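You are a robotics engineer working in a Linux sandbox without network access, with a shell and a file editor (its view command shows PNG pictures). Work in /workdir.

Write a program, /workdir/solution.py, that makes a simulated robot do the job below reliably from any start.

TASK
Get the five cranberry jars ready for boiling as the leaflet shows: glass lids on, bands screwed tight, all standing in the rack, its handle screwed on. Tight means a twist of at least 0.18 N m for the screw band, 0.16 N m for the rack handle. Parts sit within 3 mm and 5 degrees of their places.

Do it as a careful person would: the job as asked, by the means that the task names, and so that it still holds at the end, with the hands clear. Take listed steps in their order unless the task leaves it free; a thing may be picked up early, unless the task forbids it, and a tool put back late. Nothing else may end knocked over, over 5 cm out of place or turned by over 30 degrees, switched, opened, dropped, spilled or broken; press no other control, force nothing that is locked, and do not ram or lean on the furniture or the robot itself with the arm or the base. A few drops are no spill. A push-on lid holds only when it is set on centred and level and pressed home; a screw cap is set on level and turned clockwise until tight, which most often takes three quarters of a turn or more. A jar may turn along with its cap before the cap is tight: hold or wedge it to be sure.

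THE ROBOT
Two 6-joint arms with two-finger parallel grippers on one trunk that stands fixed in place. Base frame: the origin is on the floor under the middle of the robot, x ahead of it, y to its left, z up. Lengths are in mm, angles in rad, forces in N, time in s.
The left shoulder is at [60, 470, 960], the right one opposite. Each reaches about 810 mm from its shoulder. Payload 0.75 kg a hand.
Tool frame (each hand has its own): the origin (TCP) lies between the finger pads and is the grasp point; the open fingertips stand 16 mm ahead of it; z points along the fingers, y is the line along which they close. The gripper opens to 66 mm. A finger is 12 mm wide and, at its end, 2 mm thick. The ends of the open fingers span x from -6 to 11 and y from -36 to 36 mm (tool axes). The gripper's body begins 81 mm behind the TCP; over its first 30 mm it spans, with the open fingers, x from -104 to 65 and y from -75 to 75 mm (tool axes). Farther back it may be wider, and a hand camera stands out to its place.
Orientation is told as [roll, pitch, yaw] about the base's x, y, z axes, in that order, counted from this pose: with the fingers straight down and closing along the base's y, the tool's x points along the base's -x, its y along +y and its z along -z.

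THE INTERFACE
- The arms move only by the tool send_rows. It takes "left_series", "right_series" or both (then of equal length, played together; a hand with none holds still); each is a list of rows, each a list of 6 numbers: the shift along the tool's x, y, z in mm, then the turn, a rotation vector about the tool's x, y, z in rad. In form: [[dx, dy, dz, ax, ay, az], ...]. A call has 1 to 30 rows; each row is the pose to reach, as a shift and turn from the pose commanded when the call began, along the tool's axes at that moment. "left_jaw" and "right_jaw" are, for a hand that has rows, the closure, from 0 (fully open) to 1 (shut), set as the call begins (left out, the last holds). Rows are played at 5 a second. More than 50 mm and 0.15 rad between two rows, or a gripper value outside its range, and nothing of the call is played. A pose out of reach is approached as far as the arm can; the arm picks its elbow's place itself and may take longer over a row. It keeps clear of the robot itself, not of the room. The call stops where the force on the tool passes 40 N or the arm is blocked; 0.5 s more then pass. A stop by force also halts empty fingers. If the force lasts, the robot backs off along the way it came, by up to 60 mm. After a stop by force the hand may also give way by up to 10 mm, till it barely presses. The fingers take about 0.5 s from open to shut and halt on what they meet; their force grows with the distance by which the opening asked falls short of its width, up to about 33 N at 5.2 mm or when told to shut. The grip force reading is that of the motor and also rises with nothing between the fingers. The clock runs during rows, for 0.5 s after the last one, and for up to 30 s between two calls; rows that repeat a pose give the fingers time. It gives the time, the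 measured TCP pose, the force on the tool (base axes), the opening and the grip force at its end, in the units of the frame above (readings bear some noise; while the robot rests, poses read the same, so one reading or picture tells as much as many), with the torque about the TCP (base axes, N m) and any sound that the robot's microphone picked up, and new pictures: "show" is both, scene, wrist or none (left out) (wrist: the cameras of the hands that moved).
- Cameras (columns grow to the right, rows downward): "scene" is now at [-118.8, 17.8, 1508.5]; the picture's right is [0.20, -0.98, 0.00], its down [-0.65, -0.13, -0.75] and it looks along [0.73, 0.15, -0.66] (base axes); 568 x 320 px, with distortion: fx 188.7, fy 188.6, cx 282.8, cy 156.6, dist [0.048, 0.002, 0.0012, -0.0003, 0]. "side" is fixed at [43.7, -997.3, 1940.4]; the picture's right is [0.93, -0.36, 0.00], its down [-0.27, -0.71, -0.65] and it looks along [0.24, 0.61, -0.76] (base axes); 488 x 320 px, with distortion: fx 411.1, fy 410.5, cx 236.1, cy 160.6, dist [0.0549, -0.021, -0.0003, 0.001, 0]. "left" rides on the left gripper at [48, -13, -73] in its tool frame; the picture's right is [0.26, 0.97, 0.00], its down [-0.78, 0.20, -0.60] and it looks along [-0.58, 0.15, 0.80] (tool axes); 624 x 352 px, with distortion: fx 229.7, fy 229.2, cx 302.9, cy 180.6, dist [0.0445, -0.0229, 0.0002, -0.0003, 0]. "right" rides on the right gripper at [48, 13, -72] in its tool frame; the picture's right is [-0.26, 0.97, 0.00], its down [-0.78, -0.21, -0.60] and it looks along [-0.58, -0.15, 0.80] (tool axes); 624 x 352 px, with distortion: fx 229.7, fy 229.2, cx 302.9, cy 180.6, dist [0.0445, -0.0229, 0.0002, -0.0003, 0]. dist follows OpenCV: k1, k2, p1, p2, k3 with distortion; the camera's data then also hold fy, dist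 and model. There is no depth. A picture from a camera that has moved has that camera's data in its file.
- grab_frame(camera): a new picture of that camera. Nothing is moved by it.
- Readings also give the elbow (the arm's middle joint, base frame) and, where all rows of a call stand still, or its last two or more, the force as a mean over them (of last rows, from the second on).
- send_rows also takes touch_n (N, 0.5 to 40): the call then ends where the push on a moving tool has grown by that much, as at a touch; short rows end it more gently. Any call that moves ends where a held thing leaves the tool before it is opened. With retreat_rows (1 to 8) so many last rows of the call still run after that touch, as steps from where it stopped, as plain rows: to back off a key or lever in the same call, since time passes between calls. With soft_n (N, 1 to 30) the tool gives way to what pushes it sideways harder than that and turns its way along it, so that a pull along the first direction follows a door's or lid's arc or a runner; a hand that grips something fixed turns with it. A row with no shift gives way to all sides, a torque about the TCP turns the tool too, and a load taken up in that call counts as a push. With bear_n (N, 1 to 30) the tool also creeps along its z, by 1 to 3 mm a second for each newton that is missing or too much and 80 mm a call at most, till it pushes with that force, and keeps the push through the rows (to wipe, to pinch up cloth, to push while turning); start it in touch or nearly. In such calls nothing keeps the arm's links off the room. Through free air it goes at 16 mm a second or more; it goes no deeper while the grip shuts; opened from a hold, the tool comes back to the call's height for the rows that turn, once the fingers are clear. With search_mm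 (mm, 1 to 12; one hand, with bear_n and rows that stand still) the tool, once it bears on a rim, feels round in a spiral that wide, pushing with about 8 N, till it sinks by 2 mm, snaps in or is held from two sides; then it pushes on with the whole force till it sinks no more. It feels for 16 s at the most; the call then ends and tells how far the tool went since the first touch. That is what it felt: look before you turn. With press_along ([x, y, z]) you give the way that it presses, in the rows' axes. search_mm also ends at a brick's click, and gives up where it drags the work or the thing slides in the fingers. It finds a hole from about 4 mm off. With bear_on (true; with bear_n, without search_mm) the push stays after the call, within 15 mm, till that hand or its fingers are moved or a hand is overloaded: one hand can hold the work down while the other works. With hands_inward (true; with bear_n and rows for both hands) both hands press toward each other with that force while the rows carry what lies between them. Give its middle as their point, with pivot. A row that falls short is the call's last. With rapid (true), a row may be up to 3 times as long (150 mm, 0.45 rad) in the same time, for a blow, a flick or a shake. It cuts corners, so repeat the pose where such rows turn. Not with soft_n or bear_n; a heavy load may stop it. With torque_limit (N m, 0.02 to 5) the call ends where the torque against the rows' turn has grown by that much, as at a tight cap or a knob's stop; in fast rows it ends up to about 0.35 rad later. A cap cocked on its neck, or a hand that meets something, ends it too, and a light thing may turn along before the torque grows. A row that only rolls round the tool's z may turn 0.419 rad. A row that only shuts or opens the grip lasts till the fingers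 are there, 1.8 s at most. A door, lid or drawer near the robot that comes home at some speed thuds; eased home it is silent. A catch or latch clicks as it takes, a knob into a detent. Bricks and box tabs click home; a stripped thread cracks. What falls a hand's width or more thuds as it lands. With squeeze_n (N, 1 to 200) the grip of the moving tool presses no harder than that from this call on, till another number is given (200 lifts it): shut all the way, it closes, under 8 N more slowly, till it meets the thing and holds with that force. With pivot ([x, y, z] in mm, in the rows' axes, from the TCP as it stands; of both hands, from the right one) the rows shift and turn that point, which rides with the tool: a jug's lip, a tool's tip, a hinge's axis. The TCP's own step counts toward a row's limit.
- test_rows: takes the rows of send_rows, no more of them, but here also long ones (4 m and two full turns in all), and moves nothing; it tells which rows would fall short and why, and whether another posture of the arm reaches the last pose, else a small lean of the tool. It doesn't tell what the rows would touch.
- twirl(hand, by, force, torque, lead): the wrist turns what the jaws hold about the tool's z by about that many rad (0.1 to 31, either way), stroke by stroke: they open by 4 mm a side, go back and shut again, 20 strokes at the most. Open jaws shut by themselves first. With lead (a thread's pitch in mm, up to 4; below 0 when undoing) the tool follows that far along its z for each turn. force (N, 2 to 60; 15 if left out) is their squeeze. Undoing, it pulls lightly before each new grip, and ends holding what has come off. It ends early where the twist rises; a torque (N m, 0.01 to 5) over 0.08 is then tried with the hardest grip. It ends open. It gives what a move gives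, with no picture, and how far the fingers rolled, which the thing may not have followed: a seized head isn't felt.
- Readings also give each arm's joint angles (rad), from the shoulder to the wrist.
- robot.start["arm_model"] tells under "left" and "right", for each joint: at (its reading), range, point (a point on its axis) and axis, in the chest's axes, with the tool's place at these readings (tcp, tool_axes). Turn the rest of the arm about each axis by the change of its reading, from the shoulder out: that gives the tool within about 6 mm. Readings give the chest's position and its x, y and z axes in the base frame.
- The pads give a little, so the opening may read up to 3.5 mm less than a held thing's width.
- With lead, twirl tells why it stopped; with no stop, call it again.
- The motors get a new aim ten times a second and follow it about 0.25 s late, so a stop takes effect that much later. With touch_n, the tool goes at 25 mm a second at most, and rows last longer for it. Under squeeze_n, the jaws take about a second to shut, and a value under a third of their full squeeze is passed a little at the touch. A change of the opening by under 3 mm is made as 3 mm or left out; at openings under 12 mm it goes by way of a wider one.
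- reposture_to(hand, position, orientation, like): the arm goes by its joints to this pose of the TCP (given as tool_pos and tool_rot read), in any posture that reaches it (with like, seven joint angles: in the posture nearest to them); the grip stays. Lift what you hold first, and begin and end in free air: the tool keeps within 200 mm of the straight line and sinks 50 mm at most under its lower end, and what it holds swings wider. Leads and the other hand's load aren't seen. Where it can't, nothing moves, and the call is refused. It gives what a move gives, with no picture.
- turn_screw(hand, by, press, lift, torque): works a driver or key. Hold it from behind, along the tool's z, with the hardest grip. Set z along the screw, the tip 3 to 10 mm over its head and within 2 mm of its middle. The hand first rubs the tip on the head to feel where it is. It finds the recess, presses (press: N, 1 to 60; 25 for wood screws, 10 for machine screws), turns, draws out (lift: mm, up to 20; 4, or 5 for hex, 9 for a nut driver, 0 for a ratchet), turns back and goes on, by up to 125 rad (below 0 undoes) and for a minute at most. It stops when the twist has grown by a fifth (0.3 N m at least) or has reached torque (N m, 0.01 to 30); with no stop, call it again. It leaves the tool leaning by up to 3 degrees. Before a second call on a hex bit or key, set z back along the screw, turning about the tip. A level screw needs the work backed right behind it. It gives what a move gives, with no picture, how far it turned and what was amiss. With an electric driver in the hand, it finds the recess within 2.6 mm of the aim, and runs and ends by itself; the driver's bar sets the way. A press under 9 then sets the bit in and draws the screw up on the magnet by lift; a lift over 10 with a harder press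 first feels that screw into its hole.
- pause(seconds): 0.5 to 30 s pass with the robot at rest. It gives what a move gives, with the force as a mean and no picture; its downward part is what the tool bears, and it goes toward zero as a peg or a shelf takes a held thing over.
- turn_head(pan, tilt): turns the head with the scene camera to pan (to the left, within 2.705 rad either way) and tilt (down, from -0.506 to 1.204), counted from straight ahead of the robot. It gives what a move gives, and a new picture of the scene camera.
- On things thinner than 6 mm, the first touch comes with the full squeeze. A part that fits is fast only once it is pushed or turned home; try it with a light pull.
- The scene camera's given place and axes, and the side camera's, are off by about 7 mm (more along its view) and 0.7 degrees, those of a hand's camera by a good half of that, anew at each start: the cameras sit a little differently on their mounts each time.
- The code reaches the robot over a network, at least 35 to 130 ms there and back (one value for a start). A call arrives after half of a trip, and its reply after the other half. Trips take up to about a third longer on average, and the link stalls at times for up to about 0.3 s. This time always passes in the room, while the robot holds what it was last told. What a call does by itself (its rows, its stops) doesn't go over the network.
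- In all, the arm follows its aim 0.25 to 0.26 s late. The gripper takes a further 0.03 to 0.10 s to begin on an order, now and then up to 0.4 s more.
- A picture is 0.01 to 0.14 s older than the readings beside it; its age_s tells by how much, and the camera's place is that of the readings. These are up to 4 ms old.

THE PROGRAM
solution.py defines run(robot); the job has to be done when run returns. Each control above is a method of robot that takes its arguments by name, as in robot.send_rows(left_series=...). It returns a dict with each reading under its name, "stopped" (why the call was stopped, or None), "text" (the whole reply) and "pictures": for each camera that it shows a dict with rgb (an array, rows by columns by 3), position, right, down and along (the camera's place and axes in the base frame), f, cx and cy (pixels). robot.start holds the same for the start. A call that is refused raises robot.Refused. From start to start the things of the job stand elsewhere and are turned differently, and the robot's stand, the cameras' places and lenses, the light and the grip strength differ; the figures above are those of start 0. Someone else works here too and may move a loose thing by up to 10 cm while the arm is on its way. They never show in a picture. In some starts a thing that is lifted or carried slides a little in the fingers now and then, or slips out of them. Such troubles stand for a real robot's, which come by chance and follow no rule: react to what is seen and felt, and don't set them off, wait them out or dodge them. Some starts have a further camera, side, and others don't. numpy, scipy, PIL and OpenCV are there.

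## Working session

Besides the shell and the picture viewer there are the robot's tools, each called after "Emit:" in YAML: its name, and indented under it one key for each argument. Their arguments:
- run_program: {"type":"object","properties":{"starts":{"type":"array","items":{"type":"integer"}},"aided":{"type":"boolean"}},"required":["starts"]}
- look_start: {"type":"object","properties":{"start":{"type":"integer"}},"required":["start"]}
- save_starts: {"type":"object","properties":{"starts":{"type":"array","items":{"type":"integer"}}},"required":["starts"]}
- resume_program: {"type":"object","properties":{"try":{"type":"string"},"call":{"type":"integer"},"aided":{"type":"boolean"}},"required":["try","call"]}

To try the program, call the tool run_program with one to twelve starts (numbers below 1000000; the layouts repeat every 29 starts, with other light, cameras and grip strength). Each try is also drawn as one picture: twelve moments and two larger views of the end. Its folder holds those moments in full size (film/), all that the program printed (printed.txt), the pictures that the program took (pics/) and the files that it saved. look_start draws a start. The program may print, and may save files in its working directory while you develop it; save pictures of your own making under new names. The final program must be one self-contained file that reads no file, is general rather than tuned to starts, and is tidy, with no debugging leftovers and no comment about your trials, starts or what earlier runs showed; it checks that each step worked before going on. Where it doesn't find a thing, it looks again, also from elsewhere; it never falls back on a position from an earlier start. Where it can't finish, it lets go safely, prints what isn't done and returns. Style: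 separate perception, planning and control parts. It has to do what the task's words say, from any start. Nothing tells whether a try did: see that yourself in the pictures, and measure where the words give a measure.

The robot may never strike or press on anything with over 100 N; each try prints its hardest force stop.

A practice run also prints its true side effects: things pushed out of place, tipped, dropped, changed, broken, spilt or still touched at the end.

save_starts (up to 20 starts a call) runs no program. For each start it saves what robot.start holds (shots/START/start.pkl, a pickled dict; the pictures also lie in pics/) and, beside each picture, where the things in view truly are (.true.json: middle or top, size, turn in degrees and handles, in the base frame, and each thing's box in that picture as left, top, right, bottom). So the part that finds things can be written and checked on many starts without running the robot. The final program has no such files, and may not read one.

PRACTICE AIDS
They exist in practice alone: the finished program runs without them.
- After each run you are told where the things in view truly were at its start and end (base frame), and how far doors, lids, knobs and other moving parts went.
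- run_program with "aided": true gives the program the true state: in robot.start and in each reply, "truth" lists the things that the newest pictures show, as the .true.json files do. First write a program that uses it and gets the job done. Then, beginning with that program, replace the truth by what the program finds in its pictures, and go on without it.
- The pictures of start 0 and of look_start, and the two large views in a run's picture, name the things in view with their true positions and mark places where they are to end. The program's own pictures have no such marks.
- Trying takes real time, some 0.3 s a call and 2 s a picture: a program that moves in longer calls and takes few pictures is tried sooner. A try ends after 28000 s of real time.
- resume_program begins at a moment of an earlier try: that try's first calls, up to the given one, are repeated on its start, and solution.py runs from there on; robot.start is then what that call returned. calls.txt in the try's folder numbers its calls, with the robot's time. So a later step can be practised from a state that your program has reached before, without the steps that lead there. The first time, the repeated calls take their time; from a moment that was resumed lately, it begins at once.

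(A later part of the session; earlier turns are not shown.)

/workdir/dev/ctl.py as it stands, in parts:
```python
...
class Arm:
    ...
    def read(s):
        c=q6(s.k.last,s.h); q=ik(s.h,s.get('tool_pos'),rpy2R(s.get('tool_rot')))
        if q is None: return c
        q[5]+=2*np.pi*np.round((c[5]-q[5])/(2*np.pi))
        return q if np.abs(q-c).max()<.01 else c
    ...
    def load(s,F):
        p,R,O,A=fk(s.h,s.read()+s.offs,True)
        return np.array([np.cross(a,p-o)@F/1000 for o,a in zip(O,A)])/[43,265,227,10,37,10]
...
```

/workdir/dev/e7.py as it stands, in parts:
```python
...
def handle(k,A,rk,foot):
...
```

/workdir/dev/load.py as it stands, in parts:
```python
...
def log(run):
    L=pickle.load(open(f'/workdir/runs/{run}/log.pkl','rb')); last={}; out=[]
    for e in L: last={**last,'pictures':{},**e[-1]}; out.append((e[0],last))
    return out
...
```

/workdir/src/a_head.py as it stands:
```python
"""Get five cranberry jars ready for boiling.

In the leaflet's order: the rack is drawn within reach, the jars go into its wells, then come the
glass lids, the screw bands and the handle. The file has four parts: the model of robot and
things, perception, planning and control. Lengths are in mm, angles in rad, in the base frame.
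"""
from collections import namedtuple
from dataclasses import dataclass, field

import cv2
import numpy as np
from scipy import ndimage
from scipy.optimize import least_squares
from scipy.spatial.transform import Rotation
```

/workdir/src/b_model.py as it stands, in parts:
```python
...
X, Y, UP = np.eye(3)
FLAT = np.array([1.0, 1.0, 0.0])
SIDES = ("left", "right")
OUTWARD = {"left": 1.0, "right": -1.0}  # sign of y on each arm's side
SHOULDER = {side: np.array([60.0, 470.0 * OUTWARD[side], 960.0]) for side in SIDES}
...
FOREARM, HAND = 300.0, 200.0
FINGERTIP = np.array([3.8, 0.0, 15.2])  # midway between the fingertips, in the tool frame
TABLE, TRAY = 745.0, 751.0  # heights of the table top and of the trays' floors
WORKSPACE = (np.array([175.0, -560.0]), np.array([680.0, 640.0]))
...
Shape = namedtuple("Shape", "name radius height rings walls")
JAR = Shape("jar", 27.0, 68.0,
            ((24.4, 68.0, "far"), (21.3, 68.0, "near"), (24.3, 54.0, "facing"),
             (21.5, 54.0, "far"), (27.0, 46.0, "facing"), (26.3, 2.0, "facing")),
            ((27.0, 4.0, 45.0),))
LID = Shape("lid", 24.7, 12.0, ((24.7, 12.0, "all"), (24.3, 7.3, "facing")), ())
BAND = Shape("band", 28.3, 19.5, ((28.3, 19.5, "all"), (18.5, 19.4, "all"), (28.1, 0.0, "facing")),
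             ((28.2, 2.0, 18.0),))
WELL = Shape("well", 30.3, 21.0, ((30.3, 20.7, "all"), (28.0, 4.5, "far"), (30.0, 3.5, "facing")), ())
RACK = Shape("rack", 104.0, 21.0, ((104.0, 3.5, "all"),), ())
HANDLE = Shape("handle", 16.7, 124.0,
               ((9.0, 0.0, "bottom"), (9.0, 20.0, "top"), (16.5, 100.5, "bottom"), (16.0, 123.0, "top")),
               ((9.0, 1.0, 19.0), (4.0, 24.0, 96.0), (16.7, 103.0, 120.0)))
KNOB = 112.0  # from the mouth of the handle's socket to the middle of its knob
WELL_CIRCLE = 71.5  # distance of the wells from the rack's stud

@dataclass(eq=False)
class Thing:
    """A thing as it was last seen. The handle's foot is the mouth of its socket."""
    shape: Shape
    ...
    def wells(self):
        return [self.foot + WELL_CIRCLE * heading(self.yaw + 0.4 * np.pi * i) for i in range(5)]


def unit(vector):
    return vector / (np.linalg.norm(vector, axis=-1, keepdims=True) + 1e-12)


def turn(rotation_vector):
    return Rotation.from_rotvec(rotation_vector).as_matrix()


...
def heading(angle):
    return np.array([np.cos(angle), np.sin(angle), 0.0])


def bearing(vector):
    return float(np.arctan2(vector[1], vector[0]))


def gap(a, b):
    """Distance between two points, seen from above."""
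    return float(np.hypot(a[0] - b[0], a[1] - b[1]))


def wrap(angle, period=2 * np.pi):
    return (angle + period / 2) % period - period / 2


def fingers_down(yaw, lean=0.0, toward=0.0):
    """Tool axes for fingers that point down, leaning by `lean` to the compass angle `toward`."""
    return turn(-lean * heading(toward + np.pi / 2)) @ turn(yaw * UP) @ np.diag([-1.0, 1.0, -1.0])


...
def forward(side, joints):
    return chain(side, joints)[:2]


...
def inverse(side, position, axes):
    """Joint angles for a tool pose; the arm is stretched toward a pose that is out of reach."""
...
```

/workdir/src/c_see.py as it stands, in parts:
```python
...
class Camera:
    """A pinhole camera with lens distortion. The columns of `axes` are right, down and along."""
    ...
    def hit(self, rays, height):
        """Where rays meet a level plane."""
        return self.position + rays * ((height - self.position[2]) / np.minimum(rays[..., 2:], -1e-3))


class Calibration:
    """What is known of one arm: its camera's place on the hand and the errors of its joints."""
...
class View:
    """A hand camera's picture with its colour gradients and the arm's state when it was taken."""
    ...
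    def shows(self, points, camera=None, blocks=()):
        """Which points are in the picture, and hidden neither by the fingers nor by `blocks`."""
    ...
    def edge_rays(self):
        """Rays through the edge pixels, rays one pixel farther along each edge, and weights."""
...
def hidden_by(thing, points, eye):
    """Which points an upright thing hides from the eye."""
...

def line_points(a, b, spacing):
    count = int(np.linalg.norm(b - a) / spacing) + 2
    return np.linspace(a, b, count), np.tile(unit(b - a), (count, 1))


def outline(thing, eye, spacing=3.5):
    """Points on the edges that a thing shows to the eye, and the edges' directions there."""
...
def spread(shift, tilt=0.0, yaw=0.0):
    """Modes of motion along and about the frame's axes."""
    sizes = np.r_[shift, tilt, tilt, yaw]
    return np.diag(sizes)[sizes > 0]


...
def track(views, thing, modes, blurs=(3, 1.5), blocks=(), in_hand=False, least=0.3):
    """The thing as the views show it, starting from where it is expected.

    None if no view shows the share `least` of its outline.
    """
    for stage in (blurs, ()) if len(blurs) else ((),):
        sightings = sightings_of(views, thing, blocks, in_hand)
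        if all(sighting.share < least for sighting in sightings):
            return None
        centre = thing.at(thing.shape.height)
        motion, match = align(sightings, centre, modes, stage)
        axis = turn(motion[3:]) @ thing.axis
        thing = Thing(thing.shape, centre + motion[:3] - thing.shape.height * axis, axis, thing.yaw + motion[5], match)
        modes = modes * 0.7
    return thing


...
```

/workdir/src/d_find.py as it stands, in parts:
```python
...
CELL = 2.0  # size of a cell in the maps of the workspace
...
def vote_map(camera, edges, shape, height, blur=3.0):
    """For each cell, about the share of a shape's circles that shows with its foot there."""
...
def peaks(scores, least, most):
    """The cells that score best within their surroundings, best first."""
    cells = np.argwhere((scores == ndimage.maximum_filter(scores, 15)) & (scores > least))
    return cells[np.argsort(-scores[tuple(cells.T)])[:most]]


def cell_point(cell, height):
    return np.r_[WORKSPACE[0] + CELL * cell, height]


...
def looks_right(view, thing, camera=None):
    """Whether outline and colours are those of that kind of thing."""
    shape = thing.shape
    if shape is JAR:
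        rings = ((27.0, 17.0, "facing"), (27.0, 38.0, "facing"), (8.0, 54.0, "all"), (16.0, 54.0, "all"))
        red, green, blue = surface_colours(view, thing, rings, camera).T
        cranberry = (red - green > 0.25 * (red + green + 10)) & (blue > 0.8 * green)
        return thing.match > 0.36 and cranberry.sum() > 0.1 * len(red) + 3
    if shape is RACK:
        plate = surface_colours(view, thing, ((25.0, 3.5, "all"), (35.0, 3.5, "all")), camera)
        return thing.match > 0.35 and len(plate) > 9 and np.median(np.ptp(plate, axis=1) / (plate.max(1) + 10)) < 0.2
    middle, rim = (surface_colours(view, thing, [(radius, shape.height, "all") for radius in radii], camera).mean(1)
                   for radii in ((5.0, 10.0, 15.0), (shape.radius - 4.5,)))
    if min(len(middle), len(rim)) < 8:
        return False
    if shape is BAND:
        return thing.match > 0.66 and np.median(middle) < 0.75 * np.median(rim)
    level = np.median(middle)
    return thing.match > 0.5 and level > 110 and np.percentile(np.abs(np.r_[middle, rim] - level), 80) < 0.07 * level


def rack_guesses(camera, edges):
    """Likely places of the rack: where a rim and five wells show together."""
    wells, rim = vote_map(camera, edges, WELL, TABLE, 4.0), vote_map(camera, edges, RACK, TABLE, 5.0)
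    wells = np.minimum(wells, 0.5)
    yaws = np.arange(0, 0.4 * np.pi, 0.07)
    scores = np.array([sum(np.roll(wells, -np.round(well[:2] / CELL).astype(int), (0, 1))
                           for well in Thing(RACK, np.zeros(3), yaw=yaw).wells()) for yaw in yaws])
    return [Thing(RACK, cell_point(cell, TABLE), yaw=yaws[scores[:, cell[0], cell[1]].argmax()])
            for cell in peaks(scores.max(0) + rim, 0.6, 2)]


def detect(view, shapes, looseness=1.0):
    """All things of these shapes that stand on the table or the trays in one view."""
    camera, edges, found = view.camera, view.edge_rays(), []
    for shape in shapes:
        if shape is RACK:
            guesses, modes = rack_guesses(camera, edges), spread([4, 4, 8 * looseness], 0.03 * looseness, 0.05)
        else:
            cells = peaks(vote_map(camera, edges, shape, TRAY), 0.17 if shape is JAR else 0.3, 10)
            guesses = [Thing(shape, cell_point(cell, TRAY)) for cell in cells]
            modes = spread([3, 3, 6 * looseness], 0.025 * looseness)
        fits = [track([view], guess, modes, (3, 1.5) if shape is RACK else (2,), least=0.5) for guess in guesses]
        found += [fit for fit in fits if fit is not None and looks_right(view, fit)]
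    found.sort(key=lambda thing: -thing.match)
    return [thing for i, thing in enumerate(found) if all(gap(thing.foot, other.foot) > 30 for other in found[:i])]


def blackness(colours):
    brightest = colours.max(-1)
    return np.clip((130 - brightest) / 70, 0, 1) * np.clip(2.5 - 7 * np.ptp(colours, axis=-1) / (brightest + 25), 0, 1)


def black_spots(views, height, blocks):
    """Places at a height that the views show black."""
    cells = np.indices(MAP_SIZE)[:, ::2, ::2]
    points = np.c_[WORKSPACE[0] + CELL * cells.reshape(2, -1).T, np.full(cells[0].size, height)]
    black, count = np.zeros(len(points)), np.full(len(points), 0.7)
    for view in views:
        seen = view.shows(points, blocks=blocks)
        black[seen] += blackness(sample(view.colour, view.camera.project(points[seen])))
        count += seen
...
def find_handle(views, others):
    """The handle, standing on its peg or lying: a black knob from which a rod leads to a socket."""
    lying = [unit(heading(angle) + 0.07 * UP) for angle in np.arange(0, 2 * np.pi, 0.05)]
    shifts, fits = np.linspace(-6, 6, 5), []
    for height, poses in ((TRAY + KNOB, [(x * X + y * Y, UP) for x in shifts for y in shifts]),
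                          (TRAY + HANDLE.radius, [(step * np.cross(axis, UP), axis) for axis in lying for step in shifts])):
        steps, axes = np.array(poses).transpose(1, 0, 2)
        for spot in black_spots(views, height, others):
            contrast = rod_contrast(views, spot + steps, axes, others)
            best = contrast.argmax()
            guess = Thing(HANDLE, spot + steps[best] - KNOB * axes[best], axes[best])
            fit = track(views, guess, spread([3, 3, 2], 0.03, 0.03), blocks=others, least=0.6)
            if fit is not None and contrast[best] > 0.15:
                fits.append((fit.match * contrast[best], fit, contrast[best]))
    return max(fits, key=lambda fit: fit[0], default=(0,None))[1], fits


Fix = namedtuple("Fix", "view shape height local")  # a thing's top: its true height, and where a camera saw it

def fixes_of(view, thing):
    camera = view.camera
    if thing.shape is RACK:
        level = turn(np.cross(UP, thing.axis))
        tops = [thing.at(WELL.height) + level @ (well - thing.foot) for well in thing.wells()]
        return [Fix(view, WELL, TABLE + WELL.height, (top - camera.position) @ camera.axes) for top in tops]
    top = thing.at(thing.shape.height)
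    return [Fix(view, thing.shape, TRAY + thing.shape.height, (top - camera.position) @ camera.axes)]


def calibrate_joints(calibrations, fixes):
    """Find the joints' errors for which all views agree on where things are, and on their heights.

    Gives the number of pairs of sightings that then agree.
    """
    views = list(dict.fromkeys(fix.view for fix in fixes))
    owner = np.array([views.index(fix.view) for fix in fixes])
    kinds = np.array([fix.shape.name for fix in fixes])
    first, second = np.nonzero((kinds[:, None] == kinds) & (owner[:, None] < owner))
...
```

```bash
cd /workdir
cut -c1-210 runs/011_start1/trace.txt | sed -n 1,200p | awk 'NR>28' | grep -v "^  *lag" | tail -45; echo; cut -c1-260 runs/013_start1/trace.txt | tail -32
```

```text
25 fine r t181.8 (82) p [310.7 -64.7 825.8] rpy [ 0.01 -0.02 -2.45] F [-0.4, -0.6, -0.7] T [-0.05, 0.09, -0.07] w 65.5 0.1 
26 grip r t183.2 (86) p [310.9 -64.  825.6] rpy [ 0.01 -0.02 -2.45] F [0.2, 0.3, 0.3] T [-0.13, 0.01, -0.03] w 54.3 32.7 
load [ 0.   36.02 22.65  2.81 -2.46  0.  ]
27 press r t184.5 (91) p [310.8 -63.5 825.1] rpy [ 0.01 -0.02 -2.45] F [1.5, 0.7, 15.6] T [0.2, 0.09, 0.01] w 54.3 32.4 
    press [('rack', [307.0, 4.0, 756.0], -106.0, 0), ('jar', [311.0, -66.0, 783.0], -141.0, 0), ('band', [311.0, -66.0, 818.0], -29.0, 0)]
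29 roll r t185.9 (98) p [311.1 -64.  824.6] rpy [ 0.02 -0.01 -2.84] F [1.7, 2.3, 14.4] T [0.21, 0.08, 0.05] w 54.3 32.9 
    roll [('rack', [307.0, 4.0, 756.0], -106.0, 0), ('jar', [311.0, -66.0, 783.0], -141.0, 0), ('band', [311.0, -66.0, 817.0], -52.0, 0)]
31 roll r t187.4 (106) p [311.  -64.6 824.3] rpy [ 0.02 -0.    3.04] F [-0.1, -0.8, 15.0] T [0.37, -0.07, 0.08] w 54.3 32.3 
    roll [('rack', [307.0, 4.0, 756.0], -106.0, 0), ('jar', [311.0, -67.0, 783.0], -142.0, 0), ('band', [311.0, -66.0, 817.0], -75.0, 0)]
33 roll r t188.8 (113) p [311.  -65.1 823.8] rpy [0.03 0.   2.64] F [1.7, 0.4, 16.6] T [0.12, -0.12, 0.14] w 54.3 32.3 
    roll [('rack', [307.0, 4.0, 756.0], -106.0, 0), ('jar', [311.0, -66.0, 783.0], -142.0, 0), ('band', [311.0, -66.0, 817.0], -98.0, 0)]
35 roll r t190.2 (120) p [310.9 -65.7 823.6] rpy [0.02 0.01 2.24] F [1.8, -1.0, 15.3] T [0.12, -0.15, 0.08] w 54.1 32.3 
    roll [('rack', [307.0, 4.0, 756.0], -106.0, 0), ('jar', [311.0, -66.0, 783.0], -142.0, 0), ('band', [311.0, -66.0, 817.0], -121.0, 0)]
37 roll r t191.6 (128) p [310.5 -66.2 823.1] rpy [0.02 0.03 1.84] F [0.0, 1.4, 14.2] T [0.02, -0.04, 0.03] w 54.1 31.8 
    roll [('rack', [307.0, 4.0, 756.0], -106.0, 0), ('jar', [311.0, -66.0, 783.0], -142.0, 0), ('band', [311.0, -66.0, 816.0], -145.0, 0)]
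39 roll r t193.0 (136) p [309.8 -66.2 822.2] rpy [0.01 0.03 1.45] F [-0.8, 0.6, 14.1] T [0.05, 0.08, 0.25] w 53.8 31.5 
    roll [('rack', [307.0, 4.0, 756.0], -106.0, 0), ('jar', [311.0, -66.0, 783.0], -142.0, 0), ('band', [311.0, -66.0, 816.0], -168.0, 0)]
41 roll r t194.8 (145) p [307.3 -66.4 821.8] rpy [-0.    0.04  1.06] F [-0.3, -0.6, 16.0] T [-0.12, 0.16, 0.36] w 53.8 31.2 
    roll [('rack', [307.0, 4.0, 756.0], -106.0, 0), ('jar', [309.0, -67.0, 783.0], -162.0, 0), ('band', [309.0, -67.0, 816.0], 170.0, 0)]
43 roll r t196.2 (152) p [306.1 -66.  821.7] rpy [-0.02  0.04  0.65] F [-2.2, -1.7, 13.9] T [0.3, 0.32, 0.38] w 53.8 31.6 
    roll [('rack', [307.0, 4.0, 756.0], -106.0, 0), ('jar', [308.0, -67.0, 783.0], 175.0, 0), ('band', [308.0, -67.0, 816.0], 147.0, 0)]
45 roll r t197.7 (158) p [305.8 -65.1 821.7] rpy [-0.03  0.02  0.25] F [-0.3, 0.0, 14.7] T [0.3, 0.27, 0.41] w 53.8 31.7 
    roll [('rack', [307.0, 5.0, 756.0], -106.0, 0), ('jar', [308.0, -67.0, 783.0], 152.0, 1), ('band', [308.0, -66.0, 816.0], 123.0, 1)]
47 roll r t199.1 (167) p [305.8 -64.2 821.6] rpy [-0.03  0.01 -0.14] F [-1.4, -0.1, 11.3] T [0.33, 0.08, 0.37] w 53.8 31.4 
    roll [('rack', [307.0, 4.0, 756.0], -106.0, 0), ('jar', [308.0, -66.0, 783.0], 130.0, 1), ('band', [308.0, -66.0, 816.0], 101.0, 1)]
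49 roll r t200.5 (175) p [306.1 -63.2 821.4] rpy [-0.03 -0.   -0.54] F [-0.2, 2.2, 11.6] T [0.19, -0.07, 0.35] w 53.8 31.6 
    roll [('rack', [307.0, 4.0, 756.0], -106.0, 0), ('jar', [308.0, -66.0, 783.0], 107.0, 0), ('band', [309.0, -66.0, 816.0], 78.0, 0)]
51 roll r t201.9 (182) p [306.7 -63.1 820.9] rpy [-0.03 -0.01 -0.95] F [-2.1, 1.0, 12.1] T [0.27, -0.09, 0.25] w 53.8 31.1 
    roll [('rack', [307.0, 4.0, 756.0], -106.0, 0), ('jar', [309.0, -66.0, 783.0], 84.0, 0), ('band', [309.0, -66.0, 816.0], 55.0, 0)]
53 more r t203.3 (190) p [306.7 -63.2 820.8] rpy [-0.02 -0.01 -1.01] F [2.0, 4.0, 14.9] T [0.02, 0.13, 0.21] w 53.8 31.4 
    more [('rack', [307.0, 4.0, 756.0], -106.0, 0), ('jar', [309.0, -66.0, 783.0], 80.0, 0), ('band', [309.0, -66.0, 816.0], 51.0, 0)]
55 more r t204.7 (197) p [306.6 -63.3 820.8] rpy [-0.02 -0.02 -1.07] F [0.7, 2.2, 13.6] T [-0.02, 0.06, 0.23] w 53.8 31.1 
    more [('rack', [307.0, 4.0, 756.0], -106.0, 0), ('jar', [309.0, -66.0, 783.0], 77.0, 0), ('band', [309.0, -66.0, 816.0], 47.0, 0)]
57 more r t206.2 (203) p [306.7 -63.5 820.8] rpy [-0.02 -0.02 -1.13] F [1.0, 3.9, 13.1] T [0.02, 0.06, 0.2] w 53.8 31.1 
    more [('rack', [307.0, 4.0, 756.0], -106.0, 0), ('jar', [309.0, -67.0, 783.0], 74.0, 0), ('band', [309.0, -67.0, 816.0], 44.0, 0)]
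59 more r t207.6 (209) p [306.8 -63.8 820.8] rpy [-0.02 -0.02 -1.19] F [0.4, 2.1, 14.0] T [0.01, 0.07, 0.2] w 53.8 30.9 
    more [('rack', [307.0, 4.0, 756.0], -106.0, 0), ('jar', [309.0, -67.0, 783.0], 70.0, 0), ('band', [309.0, -67.0, 816.0], 41.0, 0)]
61 more r t209.0 (216) p [306.7 -63.9 820.8] rpy [-0.02 -0.02 -1.25] F [-1.3, 0.2, 14.0] T [0.1, 0.0, 0.16] w 53.8 31.3 
    more [('rack', [307.0, 4.0, 756.0], -106.0, 0), ('jar', [309.0, -67.0, 783.0], 67.0, 0), ('band', [309.0, -67.0, 816.0], 37.0, 0)]
63 unload r t210.0 (221) p [306.8 -64.  820.9] rpy [-0.02 -0.02 -1.25] F [-1.7, -2.1, 0.6] T [-0.04, -0.07, -0.02] w 53.8 30.8 
64 grip r t211.1 (223) p [306.9 -63.9 821. ] rpy [-0.02 -0.02 -1.25] F [-1.2, -2.6, -0.2] T [0.0, -0.01, -0.01] w 65.8 0.1 
    open [('rack', [307.0, 4.0, 756.0], -106.0, 0), ('jar', [309.0, -67.0, 783.0], 66.0, 0), ('band', [309.0, -67.0, 816.0], 37.0, 0)]
66 move r t212.5 (227) p [307.2 -62.6 879.3] rpy [-0.02 -0.02 -1.25] F [0.1, 0.2, -3.4] T [0.05, 0.01, -0.02] w 65.8 0.1 
    left [('rack', [307.0, 4.0, 756.0], -106.0, 0), ('jar', [309.0, -67.0, 783.0], 66.0, 0), ('band', [309.0, -67.0, 816.0], 37.0, 0)]
Sat Dec 26 09:27:16 2026

82 roll r t145.4 (327) p [300.3   1.7 883.9] rpy [-0.01  0.03  0.77] F [-2.7, -6.0, 3.6] T [0.2, 0.38, 0.09] w 31.7 32.7 
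      lag [ 4.  4. 13.  4.  9. -5.] q6 0.345
83 roll r t146.7 (332) p [299.2   3.8 883.8] rpy [-0.02  0.01 -0.03] F [-2.9, -5.2, 1.7] T [0.31, 0.03, 0.09] w 31.7 33.1 
      lag [ 7.  4. 12.  6.  3. -8.] q6 1.142
84 roll r t148.1 (336) p [300.    5.2 883.8] rpy [-0.01 -0.01 -0.83] F [0.1, -1.0, 2.1] T [-0.19, 0.27, 0.08] w 31.7 32.4 
      lag [ 8.  6.  8.  4. -1. -5.] q6 1.946
85 roll r t149.4 (340) p [302.5   4.8 883.3] rpy [-0.   -0.01 -1.62] F [-0.2, -0.5, 0.5] T [0.01, 0.29, 0.1] w 31.7 33.2 
      lag [  4.   9.   6.   2.  -2. -12.] q6 2.738
[{'name': 'preserving rack', 'centre': [303.0, 0.0, 756.0], 'size': [208.0, 208.0, 22.0], 'yaw': -107.0, 'tilt': 0, 'foot_top_z': [745.0, 767.0]}]
87 unload r t150.5 (344) p [302.6   4.9 883.3] rpy [-0.   -0.01 -1.63] F [4.9, 5.8, 0.6] T [-0.05, 0.25, 0.01] w 31.7 32.5 
      lag [-0. 27.  7. -0.  2.  6.] q6 2.744
88 grip r t151.6 (347) p [301.    5.2 883.3] rpy [-0.   -0.01 -1.63] F [2.3, 5.8, 0.7] T [-0.02, 0.03, -0.01] w 59.8 0.0 
89 back r t153.6 (350) p [300.6   4.6 882.9] rpy [-0.    0.02  1.17] F [2.5, 4.2, -0.4] T [-0.08, 0.03, -0.02] w 59.8 0.1 
      lag [ 0. 27.  8. -1.  3. 15.] q6 -0.047
90 back r t155.5 (352) p [300.2   4.6 883. ] rpy [ 0.01 -0.02 -2.32] F [0.5, 2.1, -0.1] T [-0.09, 0.01, -0.03] w 59.8 0.1 
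      lag [ 0. 26.  9.  1.  4. 15.] q6 -2.847
91 fine r t156.5 (353) p [302.7   4.5 883.5] rpy [ 0.02 -0.01 -2.31] F [0.1, 0.9, -1.3] T [-0.01, -0.01, -0.04] w 59.8 0.2 
92 fine r t157.4 (354) p [302.7   4.6 883.6] rpy [ 0.02 -0.01 -2.31] F [-0.6, 1.1, -0.4] T [-0.08, -0.02, -0.07] w 59.8 0.0 
93 grip r t158.8 (357) p [304.3   4.5 883.7] rpy [ 0.01 -0.01 -2.31] F [-1.8, -3.2, 0.5] T [0.11, -0.06, -0.06] w 31.5 32.6 
94 press r t159.7 (359) p [304.3   4.6 883.6] rpy [ 0.01 -0.   -2.31] F [0.7, -1.0, 4.2] T [0.02, -0.15, -0.04] w 31.5 33.2 
      lag [ 1.  8.  1. -0.  0.  7.] q6 -2.858
95 roll r t161.1 (363) p [305.6   2.6 883.3] rpy [ 0.02  0.01 -3.1 ] F [2.6, 2.2, 9.1] T [-0.18, 0.17, 0.1] w 31.5 32.6 
      lag [-3.  6.  5. -0.  1.  0.] q6 -2.065
96 roll r t162.4 (367) p [304.8   0.3 883.2] rpy [0.02 0.02 2.38] F [-1.5, -4.9, 8.6] T [-0.11, 0.1, 0.12] w 31.5 32.5 
      lag [-3.  5.  8. -1. 11. -4.] q6 -1.269
97 roll r t164.0 (371) p [303.6  -2.1 883.3] rpy [0.01 0.04 1.77] F [1.5, 3.0, 4.2] T [0.03, -0.08, -0.23] w 30.6 28.9 STOP stopped in row 4 (right hand): the torque grew by the amount asked; the commanded pose is now the measured one
      lag [-1.  4.  9. -5. 23.  0.] q6 -0.653
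[{'name': 'preserving rack', 'centre': [303.0, 2.0, 756.0], 'size': [208.0, 208.0, 22.0], 'yaw': -108.0, 'tilt': 0, 'foot_top_z': [745.0, 767.0]}]
99 unload r t165.0 (375) p [303.3  -3.  883.3] rpy [0.01 0.04 1.78] F [2.9, 5.7, -6.2] T [0.17, -0.26, -0.01] w 30.4 28.8 
      lag [ 0. 25.  9. -2.  4. -5.] q6 -0.658
100 grip r t166.2 (378) p [302.2  -6.1 884.1] rpy [0.02 0.06 1.78] F [2.3, 3.4, -1.8] T [0.01, 0.04, -0.03] w 59.3 0.1 
101 move r t167.5 (383) p [302.6  -5.7 952.3] rpy [0.01 0.05 1.78] F [0.9, 0.5, -3.2] T [0.03, -0.02, -0.06] w 59.3 0.1 
```

```bash
cd /workdir; cat > dev/t23.py <<'E'
exec(open('/workdir/dev/load.py').read())
L=log('015_start52')
for h in SIDES:
  for held,gh,w,tg,dz in ((BAND,6,54,LID,0),(LID,7.5,47,JAR,-62),(JAR,37,53,WELL,-4)):
   for lean in (0,.45):
    c=Calibration(h,L[0][1]); r=dict(L[0][1]); r[h+'_grip_width']=w; v=View(c,r)
    R=fingers_down(0,lean,0); pin=np.array([3,0,15.2]); p=np.array([0,0,gh])-R@pin; cam=Camera(c.mount.lens,p+R@c.mount.position,R@c.mount.axes); H=Thing(held,np.zeros(3))
    print(h,held.name,lean,end=': ')
    for up in (45,65):
      best=[]
      for dx in (0,10,20,30):
        for dy in (-55,-40,0,40,55):
            t=Thing(tg,R@np.array([dx,dy,up])+[0,0,dz]); pts=outline(t,cam.position)[0]; pts=pts[pts[:,2]>t.foot[2]+tg.height-1]; best.append((round(v.shows(pts,cam,[H]).mean(),2),dx,int(dy*OUTWARD[h])))
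      print(up,[(float(a),b,c_) for a,b,c_ in sorted(best)[::-1][:4]],end=' ')
    print()
E
python3 dev/t23.py
```

```text
left band 0: 45 [(1.0, 30, 55), (0.95, 10, -55), (0.8, 30, 40), (0.8, 20, 55)] 65 [(1.0, 30, 55), (1.0, 10, -55), (0.8, 20, 55), (0.77, 30, 40)] 
left band 0.45: 45 [(1.0, 30, 55), (0.93, 10, -55), (0.8, 30, 40), (0.8, 20, 55)] 65 [(1.0, 30, 55), (0.95, 10, -55), (0.82, 30, 40), (0.82, 0, -55)] 
left lid 0: 45 [(1.0, 30, 55), (1.0, 30, 40), (1.0, 20, 55), (1.0, 10, -55)] 65 [(1.0, 30, 55), (1.0, 30, 40), (1.0, 20, 55), (1.0, 10, -55)] 
left lid 0.45: 45 [(1.0, 30, 55), (1.0, 30, 40), (1.0, 20, 55), (1.0, 10, -55)] 65 [(1.0, 30, 55), (1.0, 30, 40), (1.0, 20, 55), (1.0, 10, -55)] 
left jar 0: 45 [(0.89, 30, 55), (0.72, 30, 40), (0.72, 20, 55), (0.67, 20, -55)] 65 [(0.89, 30, 55), (0.78, 0, -55), (0.76, 30, 40), (0.74, 20, 55)] 
left jar 0.45: 45 [(0.74, 20, 55), (0.7, 30, 55), (0.67, 10, 55), (0.65, 0, -55)] 65 [(0.7, 20, 55), (0.69, 30, 55), (0.63, 10, 55), (0.63, 0, -55)] 
right band 0: 45 [(1.0, 30, 55), (0.98, 10, -55), (0.82, 20, 55), (0.8, 30, 40)] 65 [(1.0, 30, 55), (1.0, 10, -55), (0.82, 30, 40), (0.8, 20, 55)] 
right band 0.45: 45 [(1.0, 30, 55), (0.91, 10, -55), (0.82, 20, 55), (0.8, 30, 40)] 65 [(1.0, 30, 55), (0.95, 10, -55), (0.82, 30, 40), (0.82, 0, -55)] 
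right lid 0: 45 [(1.0, 30, 55), (1.0, 30, 40), (1.0, 20, 55), (1.0, 10, -55)] 65 [(1.0, 30, 55), (1.0, 30, 40), (1.0, 20, 55), (1.0, 10, -55)] 
right lid 0.45: 45 [(1.0, 30, 55), (1.0, 30, 40), (1.0, 20, 55), (1.0, 10, -55)] 65 [(1.0, 30, 55), (1.0, 30, 40), (1.0, 30, 0), (1.0, 20, 55)] 
right jar 0: 45 [(0.91, 30, 55), (0.76, 30, 40), (0.76, 20, 55), (0.69, 20, -55)] 65 [(0.91, 30, 55), (0.78, 0, -55), (0.76, 30, 40), (0.76, 20, 55)] 
right jar 0.45: 45 [(0.74, 20, 55), (0.7, 30, 55), (0.67, 10, 55), (0.67, 0, -55)] 65 [(0.7, 20, 55), (0.69, 30, 55), (0.67, 0, -55), (0.63, 10, 55)] 
```

```bash
cd /workdir; python3 - <<'E'
s=open('src/b_model.py').read()
s=s.replace('''RACK = Shape("rack", 104.0, 21.0, ((104.0, 3.5, "all"),), ())''','''RACK = Shape("rack", 104.0, 21.0, ((104.0, 3.5, "all"), (11.0, 3.5, "facing")), ())''')
a=s.index('\n\n@dataclass'); b=s.index('def unit')
s=s[:a]+'''
# What is uppermost in a well at each stage of the work, and its foot's height over the rack's.
EMPTY, FILLED, COVERED, BANDED, TIGHT = range(5)
STAGES = ((WELL, 0.0), (JAR, 4.0), (LID, 66.0), (BAND, 66.0), (BAND, 61.0))


@dataclass(eq=False)
class Thing:
    """A thing as it was last seen. The handle's foot is the mouth of its socket."""
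    shape: Shape
    foot: np.ndarray
    axis: np.ndarray = field(default_factory=UP.copy)
    yaw: float = 0.0
    stages: tuple = (EMPTY,) * 5  # of the rack's wells
    match: float = 0.0  # the share of its outline that the pictures confirmed

    def at(self, height):
        return self.foot + height * self.axis

    def part(self, well, stage=None):
        """Of the rack: the uppermost part in a well, now or at a given stage."""
        shape, height = STAGES[self.stages[well] if stage is None else stage]
        out = heading(self.yaw + 0.4 * np.pi * well)
        return Thing(shape, self.at(height) + WELL_CIRCLE * (out - self.axis * (out @ self.axis)), self.axis)

    def jars(self, but=None):
        """Of the rack: the jars that stand in it."""
        return [self.part(well, FILLED) for well in range(5) if self.stages[well] != EMPTY and well != but]

    def in_frame(self, position, axes):
        return replace(self, foot=(self.foot - position) @ axes, axis=self.axis @ axes)

    def from_frame(self, position, axes):
        return replace(self, foot=position + axes @ self.foot, axis=axes @ self.axis)


'''+s[b:]
open('src/b_model.py','w').write(s)

s=open('src/a_head.py').read().replace("dataclass, field","dataclass, field, replace"); open('src/a_head.py','w').write(s)

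s=open('src/c_see.py').read()
s=s.replace('''    if thing.shape is RACK:
        pieces += [outline(Thing(WELL, well), eye, spacing) for well in thing.wells()]
''','''    if thing.shape is RACK:
        pieces = [unhidden(piece, thing.jars(), eye) for piece in pieces]
        pieces += [unhidden(outline(thing.part(well), eye, spacing), thing.jars(but=well), eye) for well in range(5)]
''')
s=s.replace('''def line_points(''','''def unhidden(piece, blocks, eye):
    points, directions = piece
    seen = ~np.any([hidden_by(thing, points, eye) for thing in blocks] + [np.zeros(len(points), bool)], axis=0)
    return points[seen], directions[seen]


def line_points(''')
s=s.replace('''        thing = Thing(thing.shape, centre + motion[:3] - thing.shape.height * axis, axis, thing.yaw + motion[5], match)
''','''        foot = centre + motion[:3] - thing.shape.height * axis
        thing = replace(thing, foot=foot, axis=axis, yaw=thing.yaw + motion[5], match=match)
''')
open('src/c_see.py','w').write(s)

s=open('src/d_find.py').read()
a=s.index('def rack_guesses'); b=s.index('def blackness')
s=s[:a]+'''def detect(view, shapes, looseness=1.0):
    """All things of these shapes that one view shows standing on the table or the trays."""
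    camera, edges, found = view.camera, view.edge_rays(), []
    for shape in shapes:
        for cell in peaks(vote_map(camera, edges, shape, TRAY), 0.17 if shape is JAR else 0.3, 10):
            fit = track([view], Thing(shape, cell_point(cell, TRAY)), spread([3, 3, 6 * looseness], 0.025 * looseness),
                        blurs=(2,), least=0.5)
            if fit is not None and looks_right(view, fit):
                found.append(fit)
    found.sort(key=lambda thing: -thing.match)
    return [thing for i, thing in enumerate(found) if all(gap(thing.foot, other.foot) > 30 for other in found[:i])]


def find_rack(view, stages, looseness=1.0, blocks=()):
    """The rack, where a rim shows together with what its five wells hold; else None."""
    camera, edges = view.camera, view.edge_rays()
    votes = {stage: np.minimum(vote_map(camera, edges, STAGES[stage][0], TABLE + STAGES[stage][1], 4.0), 0.5)
             for stage in set(stages)}
    racks = [Thing(RACK, np.zeros(3), yaw=yaw, stages=stages)
             for yaw in np.arange(0, np.pi * (2 if len(votes) > 1 else 0.4), 0.07)]
    scores = np.array([sum(np.roll(votes[stage], -np.round(rack.part(well).foot[:2] / CELL).astype(int), (0, 1))
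                           for well, stage in enumerate(stages)) for rack in racks])
    fits = [track([view], replace(racks[scores[:, cell[0], cell[1]].argmax()], foot=cell_point(cell, TABLE)),
                  spread([4, 4, 8 * looseness], 0.03 * looseness, 0.05), blocks=blocks, least=0.5)
            for cell in peaks(scores.max(0) + vote_map(camera, edges, RACK, TABLE, 5.0), 0.6, 2)]
    return max((fit for fit in fits if looks_right(view, fit)), key=lambda fit: fit.match, default=None)


'''+s[b:]
s=s.replace('''            if fit is not None and looks_right(view, fit):''','''            if looks_right(view, fit):''')
s=s.replace('''    shape = thing.shape
    if shape is JAR:''','''    if thing is None:
        return False
    shape = thing.shape
    if shape is RACK:
        return thing.match > 0.35
    if shape is JAR:''')
a=s.index('    if shape is RACK:\n        plate'); b=s.index('    middle, rim =')
s=s[:a]+s[b:]
s=s.replace('''            if fit is not None and contrast[best] > 0.15:
                fits.append((fit.match * contrast[best], fit, contrast[best]))
    return max(fits, key=lambda fit: fit[0], default=(0,None))[1], fits''','''            if fit is not None and fit.match > 0.3 and contrast[best] > 0.3:
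                fits.append(fit)
    return max(fits, key=lambda fit: fit.match, default=None)''')
a=s.index('def fixes_of'); b=s.index('def calibrate_joints')
s=s[:a]+'''def fixes_of(view, thing):
    camera = view.camera
    parts, floor = ([thing.part(well) for well in range(5)], TABLE) if thing.shape is RACK else ([thing], TRAY)
    return [Fix(view, part.shape, floor + part.shape.height, (part.at(part.shape.height) - camera.position) @ camera.axes)
            for part in parts]


'''+s[b:]
open('src/d_find.py','w').write(s)
E
cat > src/e_world.py <<'E'


class World:
    """What is known of the things: the loose parts, the handle, and the rack with its contents."""

    def __init__(self):
        self.loose, self.handle, self.rack = [], None, None

    def survey(self, views):
        """Calibrate both arms on these views, and take in the things on which several agree."""
        fixes = [fix for view in views for thing in detect(view, (JAR, LID, BAND)) + [find_rack(view, (EMPTY,) * 5)]
                 if thing is not None for fix in fixes_of(view, thing)]
        calibrations = {view.calibration.side: view.calibration for view in views}
        calibrate_joints([calibrations[side] for side in SIDES], fixes)
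        places = [fix.view.camera.hit(fix.view.camera.axes @ fix.local, fix.height) for fix in fixes]
        groups = [(fix.shape, [there for other, there in zip(fixes, places) if other.shape is fix.shape and gap(here, there) < 8])
                  for fix, here in zip(fixes, places) if fix.shape is not WELL]
        for shape, group in sorted(groups, key=lambda entry: -len(entry[1])):
            foot = np.mean(group, axis=0) * FLAT + TRAY * UP
            if len(group) > 1 and all(gap(foot, thing.foot) > 35 for thing in self.loose):
                self.loose.append(Thing(shape, foot))
        racks = [find_rack(view, (EMPTY,) * 5, 0.3) for view in views if any(fix.view is view and fix.shape is WELL for fix in fixes)]
        self.rack = max((rack for rack in racks if rack is not None), key=lambda rack: rack.match, default=None)
        self.seek_handle(views)

    def seek_handle(self, views):
        self.handle = find_handle(views, self.loose + (self.rack.jars() if self.rack else []))
        return self.handle

    def notice(self, view):
        """Take in the loose parts that a view shows from near by."""
        for thing in detect(view, (JAR, LID, BAND), 0.6):
            in_rack = self.rack is not None and gap(thing.foot, self.rack.foot) < RACK.radius
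            if not in_rack and np.linalg.norm(thing.foot - view.camera.position) < 420:
                known = [other for other in self.loose if gap(other.foot, thing.foot) < 35]
                if not known:
                    self.loose.append(Thing(thing.shape, thing.foot * FLAT + TRAY * UP))
                elif known[0].shape is thing.shape and gap(known[0].foot, thing.foot) > 8:
                    known[0].foot = thing.foot * FLAT + TRAY * UP

    def measure(self, view, thing):
        """A loose part as a close view shows it, standing on tray or table; None if it is gone."""
        blocks = [other for other in self.loose if other is not thing and other.shape is JAR]
        fit = track([view], thing, spread([4, 4, 4], 0.015), blocks=blocks, least=0.4)
        if not looks_right(view, fit):
            return None
        floor = min((TABLE, TRAY), key=lambda height: abs(height - fit.foot[2]))
        if abs(fit.foot[2] - floor) > 5:
            return fit
        top = view.camera.hit(fit.at(thing.shape.height) - view.camera.position, floor + thing.shape.height)
        return track([view], Thing(thing.shape, top - thing.shape.height * UP), spread([1, 1, 0]), (), blocks)

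    def follow_rack(self, view, blocks=()):
        """Update the rack's place from a view; False if the view does not show it."""
        expected = replace(self.rack, foot=self.rack.foot * FLAT + TABLE * UP, axis=UP)
        fit = track([view], expected, spread([3, 3, 1.5], 0.006, 0.03), blocks=blocks, least=0.25)
        if not looks_right(view, fit):
            fit = find_rack(view, self.rack.stages, 0.3, blocks)
        self.rack = fit or self.rack
        return fit is not None

    def advance(self, well, stage):
        self.rack.stages = self.rack.stages[:well] + (stage,) + self.rack.stages[well + 1:]

    def obstacles(self, but=None):
        """Upright cylinders (x, y, radius, top) round all things but one, or all but one well."""
        things = [thing for thing in self.loose if thing is not but]
        if self.rack is not None:
            things += [self.rack.part(well) for well in range(5) if well != but]
        cylinders = [[*thing.foot[:2], max(thing.shape.radius, 27), thing.foot[2] + thing.shape.height] for thing in things]
        if self.handle is not None and self.handle is not but:
            cylinders += [[*self.handle.at(z)[:2], radius, self.handle.at(z)[2] + radius]
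                          for z, radius in ((10, 12), (35, 10), (55, 10), (80, 10), (KNOB, 19))]
        return np.array(cylinders).reshape(-1, 4)
E
cat > src/f_plan.py <<'E'


# ======================================================================================
# Planning: grasps, places and ways
# ======================================================================================

REACH = 588.0  # from shoulder to wrist, with the elbow still bent
ROLL_LIMIT = 2.95
OPEN = 66.0
STAND_OFF = 48.0  # how far behind a grasp the hand stops to look
RACK_PLACE = np.array([300.0, 0.0, TABLE])  # where both hands reach the wells with upright fingers
HANDOVER = np.array([330.0, -30.0, 960.0])

# How a thing is held: the fingertips' height over its foot, and the opening that the jaws then read.
Grip = namedtuple("Grip", "height width")
GRIPS = {JAR: Grip(38.0, 53.1), LID: Grip(7.5, 47.1), BAND: Grip(6.0, 54.2), RACK: Grip(9.0, 21.0),
         HANDLE: Grip(105.0, 32.2)}
ROD_GRIP = Grip(50.0, 4.6)


def azimuth(side, point):
    return bearing(point - SHOULDER[side])


def nearer_side(point):
    return "left" if point[1] >= 0 else "right"


def parking(side):
    position = np.array([290.0, 440.0 * OUTWARD[side], 1020.0])
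    return position, fingers_down(azimuth(side, position))


def lookouts(side):
    """Poses from which a hand camera sees its half of the table, with the wrist turned in many ways."""
    edge = 520.0 if side == "left" else 400.0
    poses = []
    for x, y, z, lean, yaw in ((540, edge, 975, 0, -1.6), (410, 210, 980, 0, 0.2), (420, 40, 950, 0, -0.1),
                               (380, 0, 980, 0.15, 0.9), (390, edge - 230, 1010, 0, 0.7)):
        position = np.array([x, y * OUTWARD[side], z], float)
        toward = azimuth(side, position)
        poses.append((position, fingers_down(toward + yaw * OUTWARD[side], lean, toward)))
    return poses


def view_of(side, point, height=190.0, yaw=0.0):
    """A pose from which the hand camera looks down on a point, past the open fingers."""
    toward = azimuth(side, point)
    position = point * FLAT + (TABLE + height) * UP - 15 * heading(toward + yaw)
    return position, fingers_down(toward + yaw, lean_for(side, position, toward, 0.0), toward)


def in_reach(side, position, axes, back=STAND_OFF, reach=REACH):
    wrists = position - np.outer([HAND, HAND + back], axes[:, 2])
    return np.linalg.norm(wrists - SHOULDER[side], axis=1).max() <= reach


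def lean_for(side, position, toward, back=STAND_OFF, reach=REACH):
    """The least lean of the fingers to a compass angle with which the TCP gets to a position."""
    return next((lean for lean in np.arange(0, 0.8, 0.02)
                 if in_reach(side, position, fingers_down(toward, lean, toward), back, reach)), 0.8)


def hand_points(opening):
    """Points on the outside of the fingers, the camera and the gripper's body, in the tool frame."""
    half = opening / 2
    sections = ((15, half + 3, -2, 9), (-5, half + 10, -8, 13), (-25, half + 17, -15, 17), (-50, half + 32, -24, 24),
                (-62, 38, 30, 72), (-81, 75, -104, 65))
    return np.array([[x, y * sign, z] for z, y, back, front in sections
                     for x in np.linspace(back, front, 2 + (front - back) // 35) for sign in (-1, 0, 1) if sign or z < -60])


def held_points(held):
    """Points on the outside of a thing in the hand, in the tool frame."""
    across = unit(np.cross(held.axis, Y))
    rim = [np.cos(angle) * across + np.sin(angle) * Y for angle in np.arange(0, 2 * np.pi, np.pi / 6)]
    return np.array([held.at(height) + radius * out for radius, height, _ in held.shape.rings for out in rim])


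def clearance(points, obstacles):
    """The least distance of points from the cylinders, and from the upright things behind the workspace."""
    beside = np.linalg.norm(points[:, None, :2] - obstacles[:, :2], axis=2) - obstacles[:, 2]
    behind = WORKSPACE[1][0] + 10 + 0.5 * (points[:, 2] - TABLE) - points[:, 0]
    return min(np.maximum(beside, points[:, 2:] - obstacles[:, 3]).min(initial=np.inf), behind.min())


def easiest(side, poses, opening, obstacles):
    """Of the poses in reach, the one that best unites room for the hand with an unstrained wrist."""
    def strain(pose):
        position, axes = pose
        room = clearance(position + hand_points(opening) @ axes.T, obstacles)
        return 1.5 * max(0.0, 12 - room) + 25 * np.arccos(min(1.0, -axes[2, 2])) + 2 * abs(inverse(side, *pose)[5])

    return min((pose for pose in poses if in_reach(side, *pose, reach=REACH + 6)), key=strain, default=None)


def plan_grasp(side, thing, seat, obstacles):
    """The tool's pose for taking a standing thing such that it can also be set on `seat`."""
    height = GRIPS[thing.shape].height
    point, target = thing.at(height), seat + (height + FINGERTIP[2]) * UP
    least = lean_for(side, target, azimuth(side, seat))
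    poses = []
    for yaw in azimuth(side, point) + np.linspace(-1.6, 1.6, 33):
        lean = max(least, lean_for(side, point - fingers_down(yaw) @ FINGERTIP * [1, 1, 0.8], yaw))
        axes = fingers_down(yaw, lean, yaw)
        poses.append((point + 3 * np.sin(lean) * UP - axes @ FINGERTIP, axes))
    return easiest(side, poses, OPEN, obstacles)


def plan_rod_grasp(side, handle):
    """The tool's pose for taking the lying handle by its rod, with the camera over the socket."""
    point, toward = handle.at(ROD_GRIP.height) - 7.5 * UP, azimuth(side, handle.foot)
    yaw = toward + np.clip(wrap(bearing(handle.axis) - toward), -ROLL_LIMIT, ROLL_LIMIT)
    axes = fingers_down(yaw, lean_for(side, point + FINGERTIP[2] * UP, toward), toward)
    return point - axes @ FINGERTIP, axes


def upright(held, axes):
    """Tool axes near the given ones in which the held thing stands upright."""
    tilt = np.cross(axes @ held.axis, UP)
    return turn(unit(tilt) * np.arcsin(min(1.0, np.linalg.norm(tilt)))) @ axes


def plan_setting(side, held, seat, obstacles):
    """The tool's pose for setting the held thing upright on a seat."""
    turns = [upright(held, fingers_down(yaw)) for yaw in azimuth(side, seat) + np.linspace(-1.6, 1.6, 33)]
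    return easiest(side, [(seat - axes @ held.foot, axes) for axes in turns], OPEN, obstacles)


def wound_back(side, point):
    """Upright tool axes from which the wrist can roll clockwise for nearly a full turn."""
    return fingers_down(azimuth(side, point) + ROLL_LIMIT - 0.08)


def plan_handover(held):
    """The left tool's pose for offering the knob of the handle that it holds by the rod."""
    axes = fingers_down(-np.pi / 2, np.pi / 4, -np.pi / 2) @ turn(np.cross(held.axis, -X))
    return HANDOVER - axes @ held.at(KNOB), axes


def plan_knob_grasp(handle):
    """The right tool's pose for taking the offered handle by its knob, in line with its rod."""
    axes = fingers_down(np.pi / 2, np.pi / 4, np.pi / 2)
    axes = turn(np.cross(axes[:, 2], -handle.axis)) @ axes
    return handle.at(GRIPS[HANDLE].height) - axes @ (FINGERTIP * [0.4, 1, 1]), axes


def joint_line(side, joints, position, axes, step, swing=0.1):
    """Joint angles along a straight way of the tool, in steps of that length and angle at most."""
    start, start_axes = forward(side, joints)
    goal = inverse(side, position, axes)
    angle = np.abs(goal - joints)[[0, 5]].sum() + np.linalg.norm(axes[:, 2] - start_axes[:, 2])
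    count = int(max(np.linalg.norm(position - start) / step, angle / swing)) + 1
    path = []
    for share in np.arange(1, count + 1) / count:
        along = unit(start_axes[:, 2] + share * (axes[:, 2] - start_axes[:, 2]))
        across = unit(np.cross(Y, along))
        wrist = start + share * (position - start) - HAND * along - SHOULDER[side]
        wrist *= min(1.0, (REACH + 10) / np.linalg.norm(wrist))
        path.append(inverse(side, SHOULDER[side] + wrist + HAND * along, np.c_[across, np.cross(along, across), along]))
        path[-1][5] = joints[5] + share * (goal[5] - joints[5])
    return path


def plan_way(side, joints, position, axes, points, obstacles, step):
    """Joint angles that take the tool up, across and down, with its `points` clear of all things."""
    height = -np.inf
    for pose in joint_line(side, joints, position, axes, 10.0, 0.08):
        tcp, turned = forward(side, pose)
        offsets = points @ turned.T
        near = np.linalg.norm((tcp + offsets)[:, None, :2] - obstacles[:, :2], axis=2) < obstacles[:, 2] + 12
        floor = np.where(near, obstacles[:, 3] + 15, 0).max(axis=1, initial=TRAY + 28)
        height = max(height, (floor - offsets[:, 2]).max())
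    start, start_axes = forward(side, joints)
    path = [joints]
    if start[2] < height - 2:
        path += joint_line(side, joints, start * FLAT + height * UP, start_axes, 20.0) + [None]
        path[-1] = path[-2]
    path += joint_line(side, path[-1], position * FLAT + max(height, position[2]) * UP, axes, step)
    if position[2] < height - 2:
        path += path[-1:] + joint_line(side, path[-1], position, axes, 20.0)
    return path[1:]


def probing_pattern(spacing):
    """Offsets at which to try a part that has not sunk in, nearest first."""
    return [np.zeros(3)] * 2 + [ring * spacing * heading(angle) for ring, count in ((1, 6), (2, 10))
                                for angle in np.arange(count) * 2 * np.pi / count]
E
python3 - <<'E'
s=open('/workdir/src/f_plan.py').read()
s=s.replace('''        path += joint_line(side, joints, start * FLAT + height * UP, start_axes, 20.0) + [None]
        path[-1] = path[-2]
''','''        path += joint_line(side, joints, start * FLAT + height * UP, start_axes, 20.0)
        path += path[-1:]
''')
open('/workdir/src/f_plan.py','w').write(s)
E
```

```text
(no output)
```

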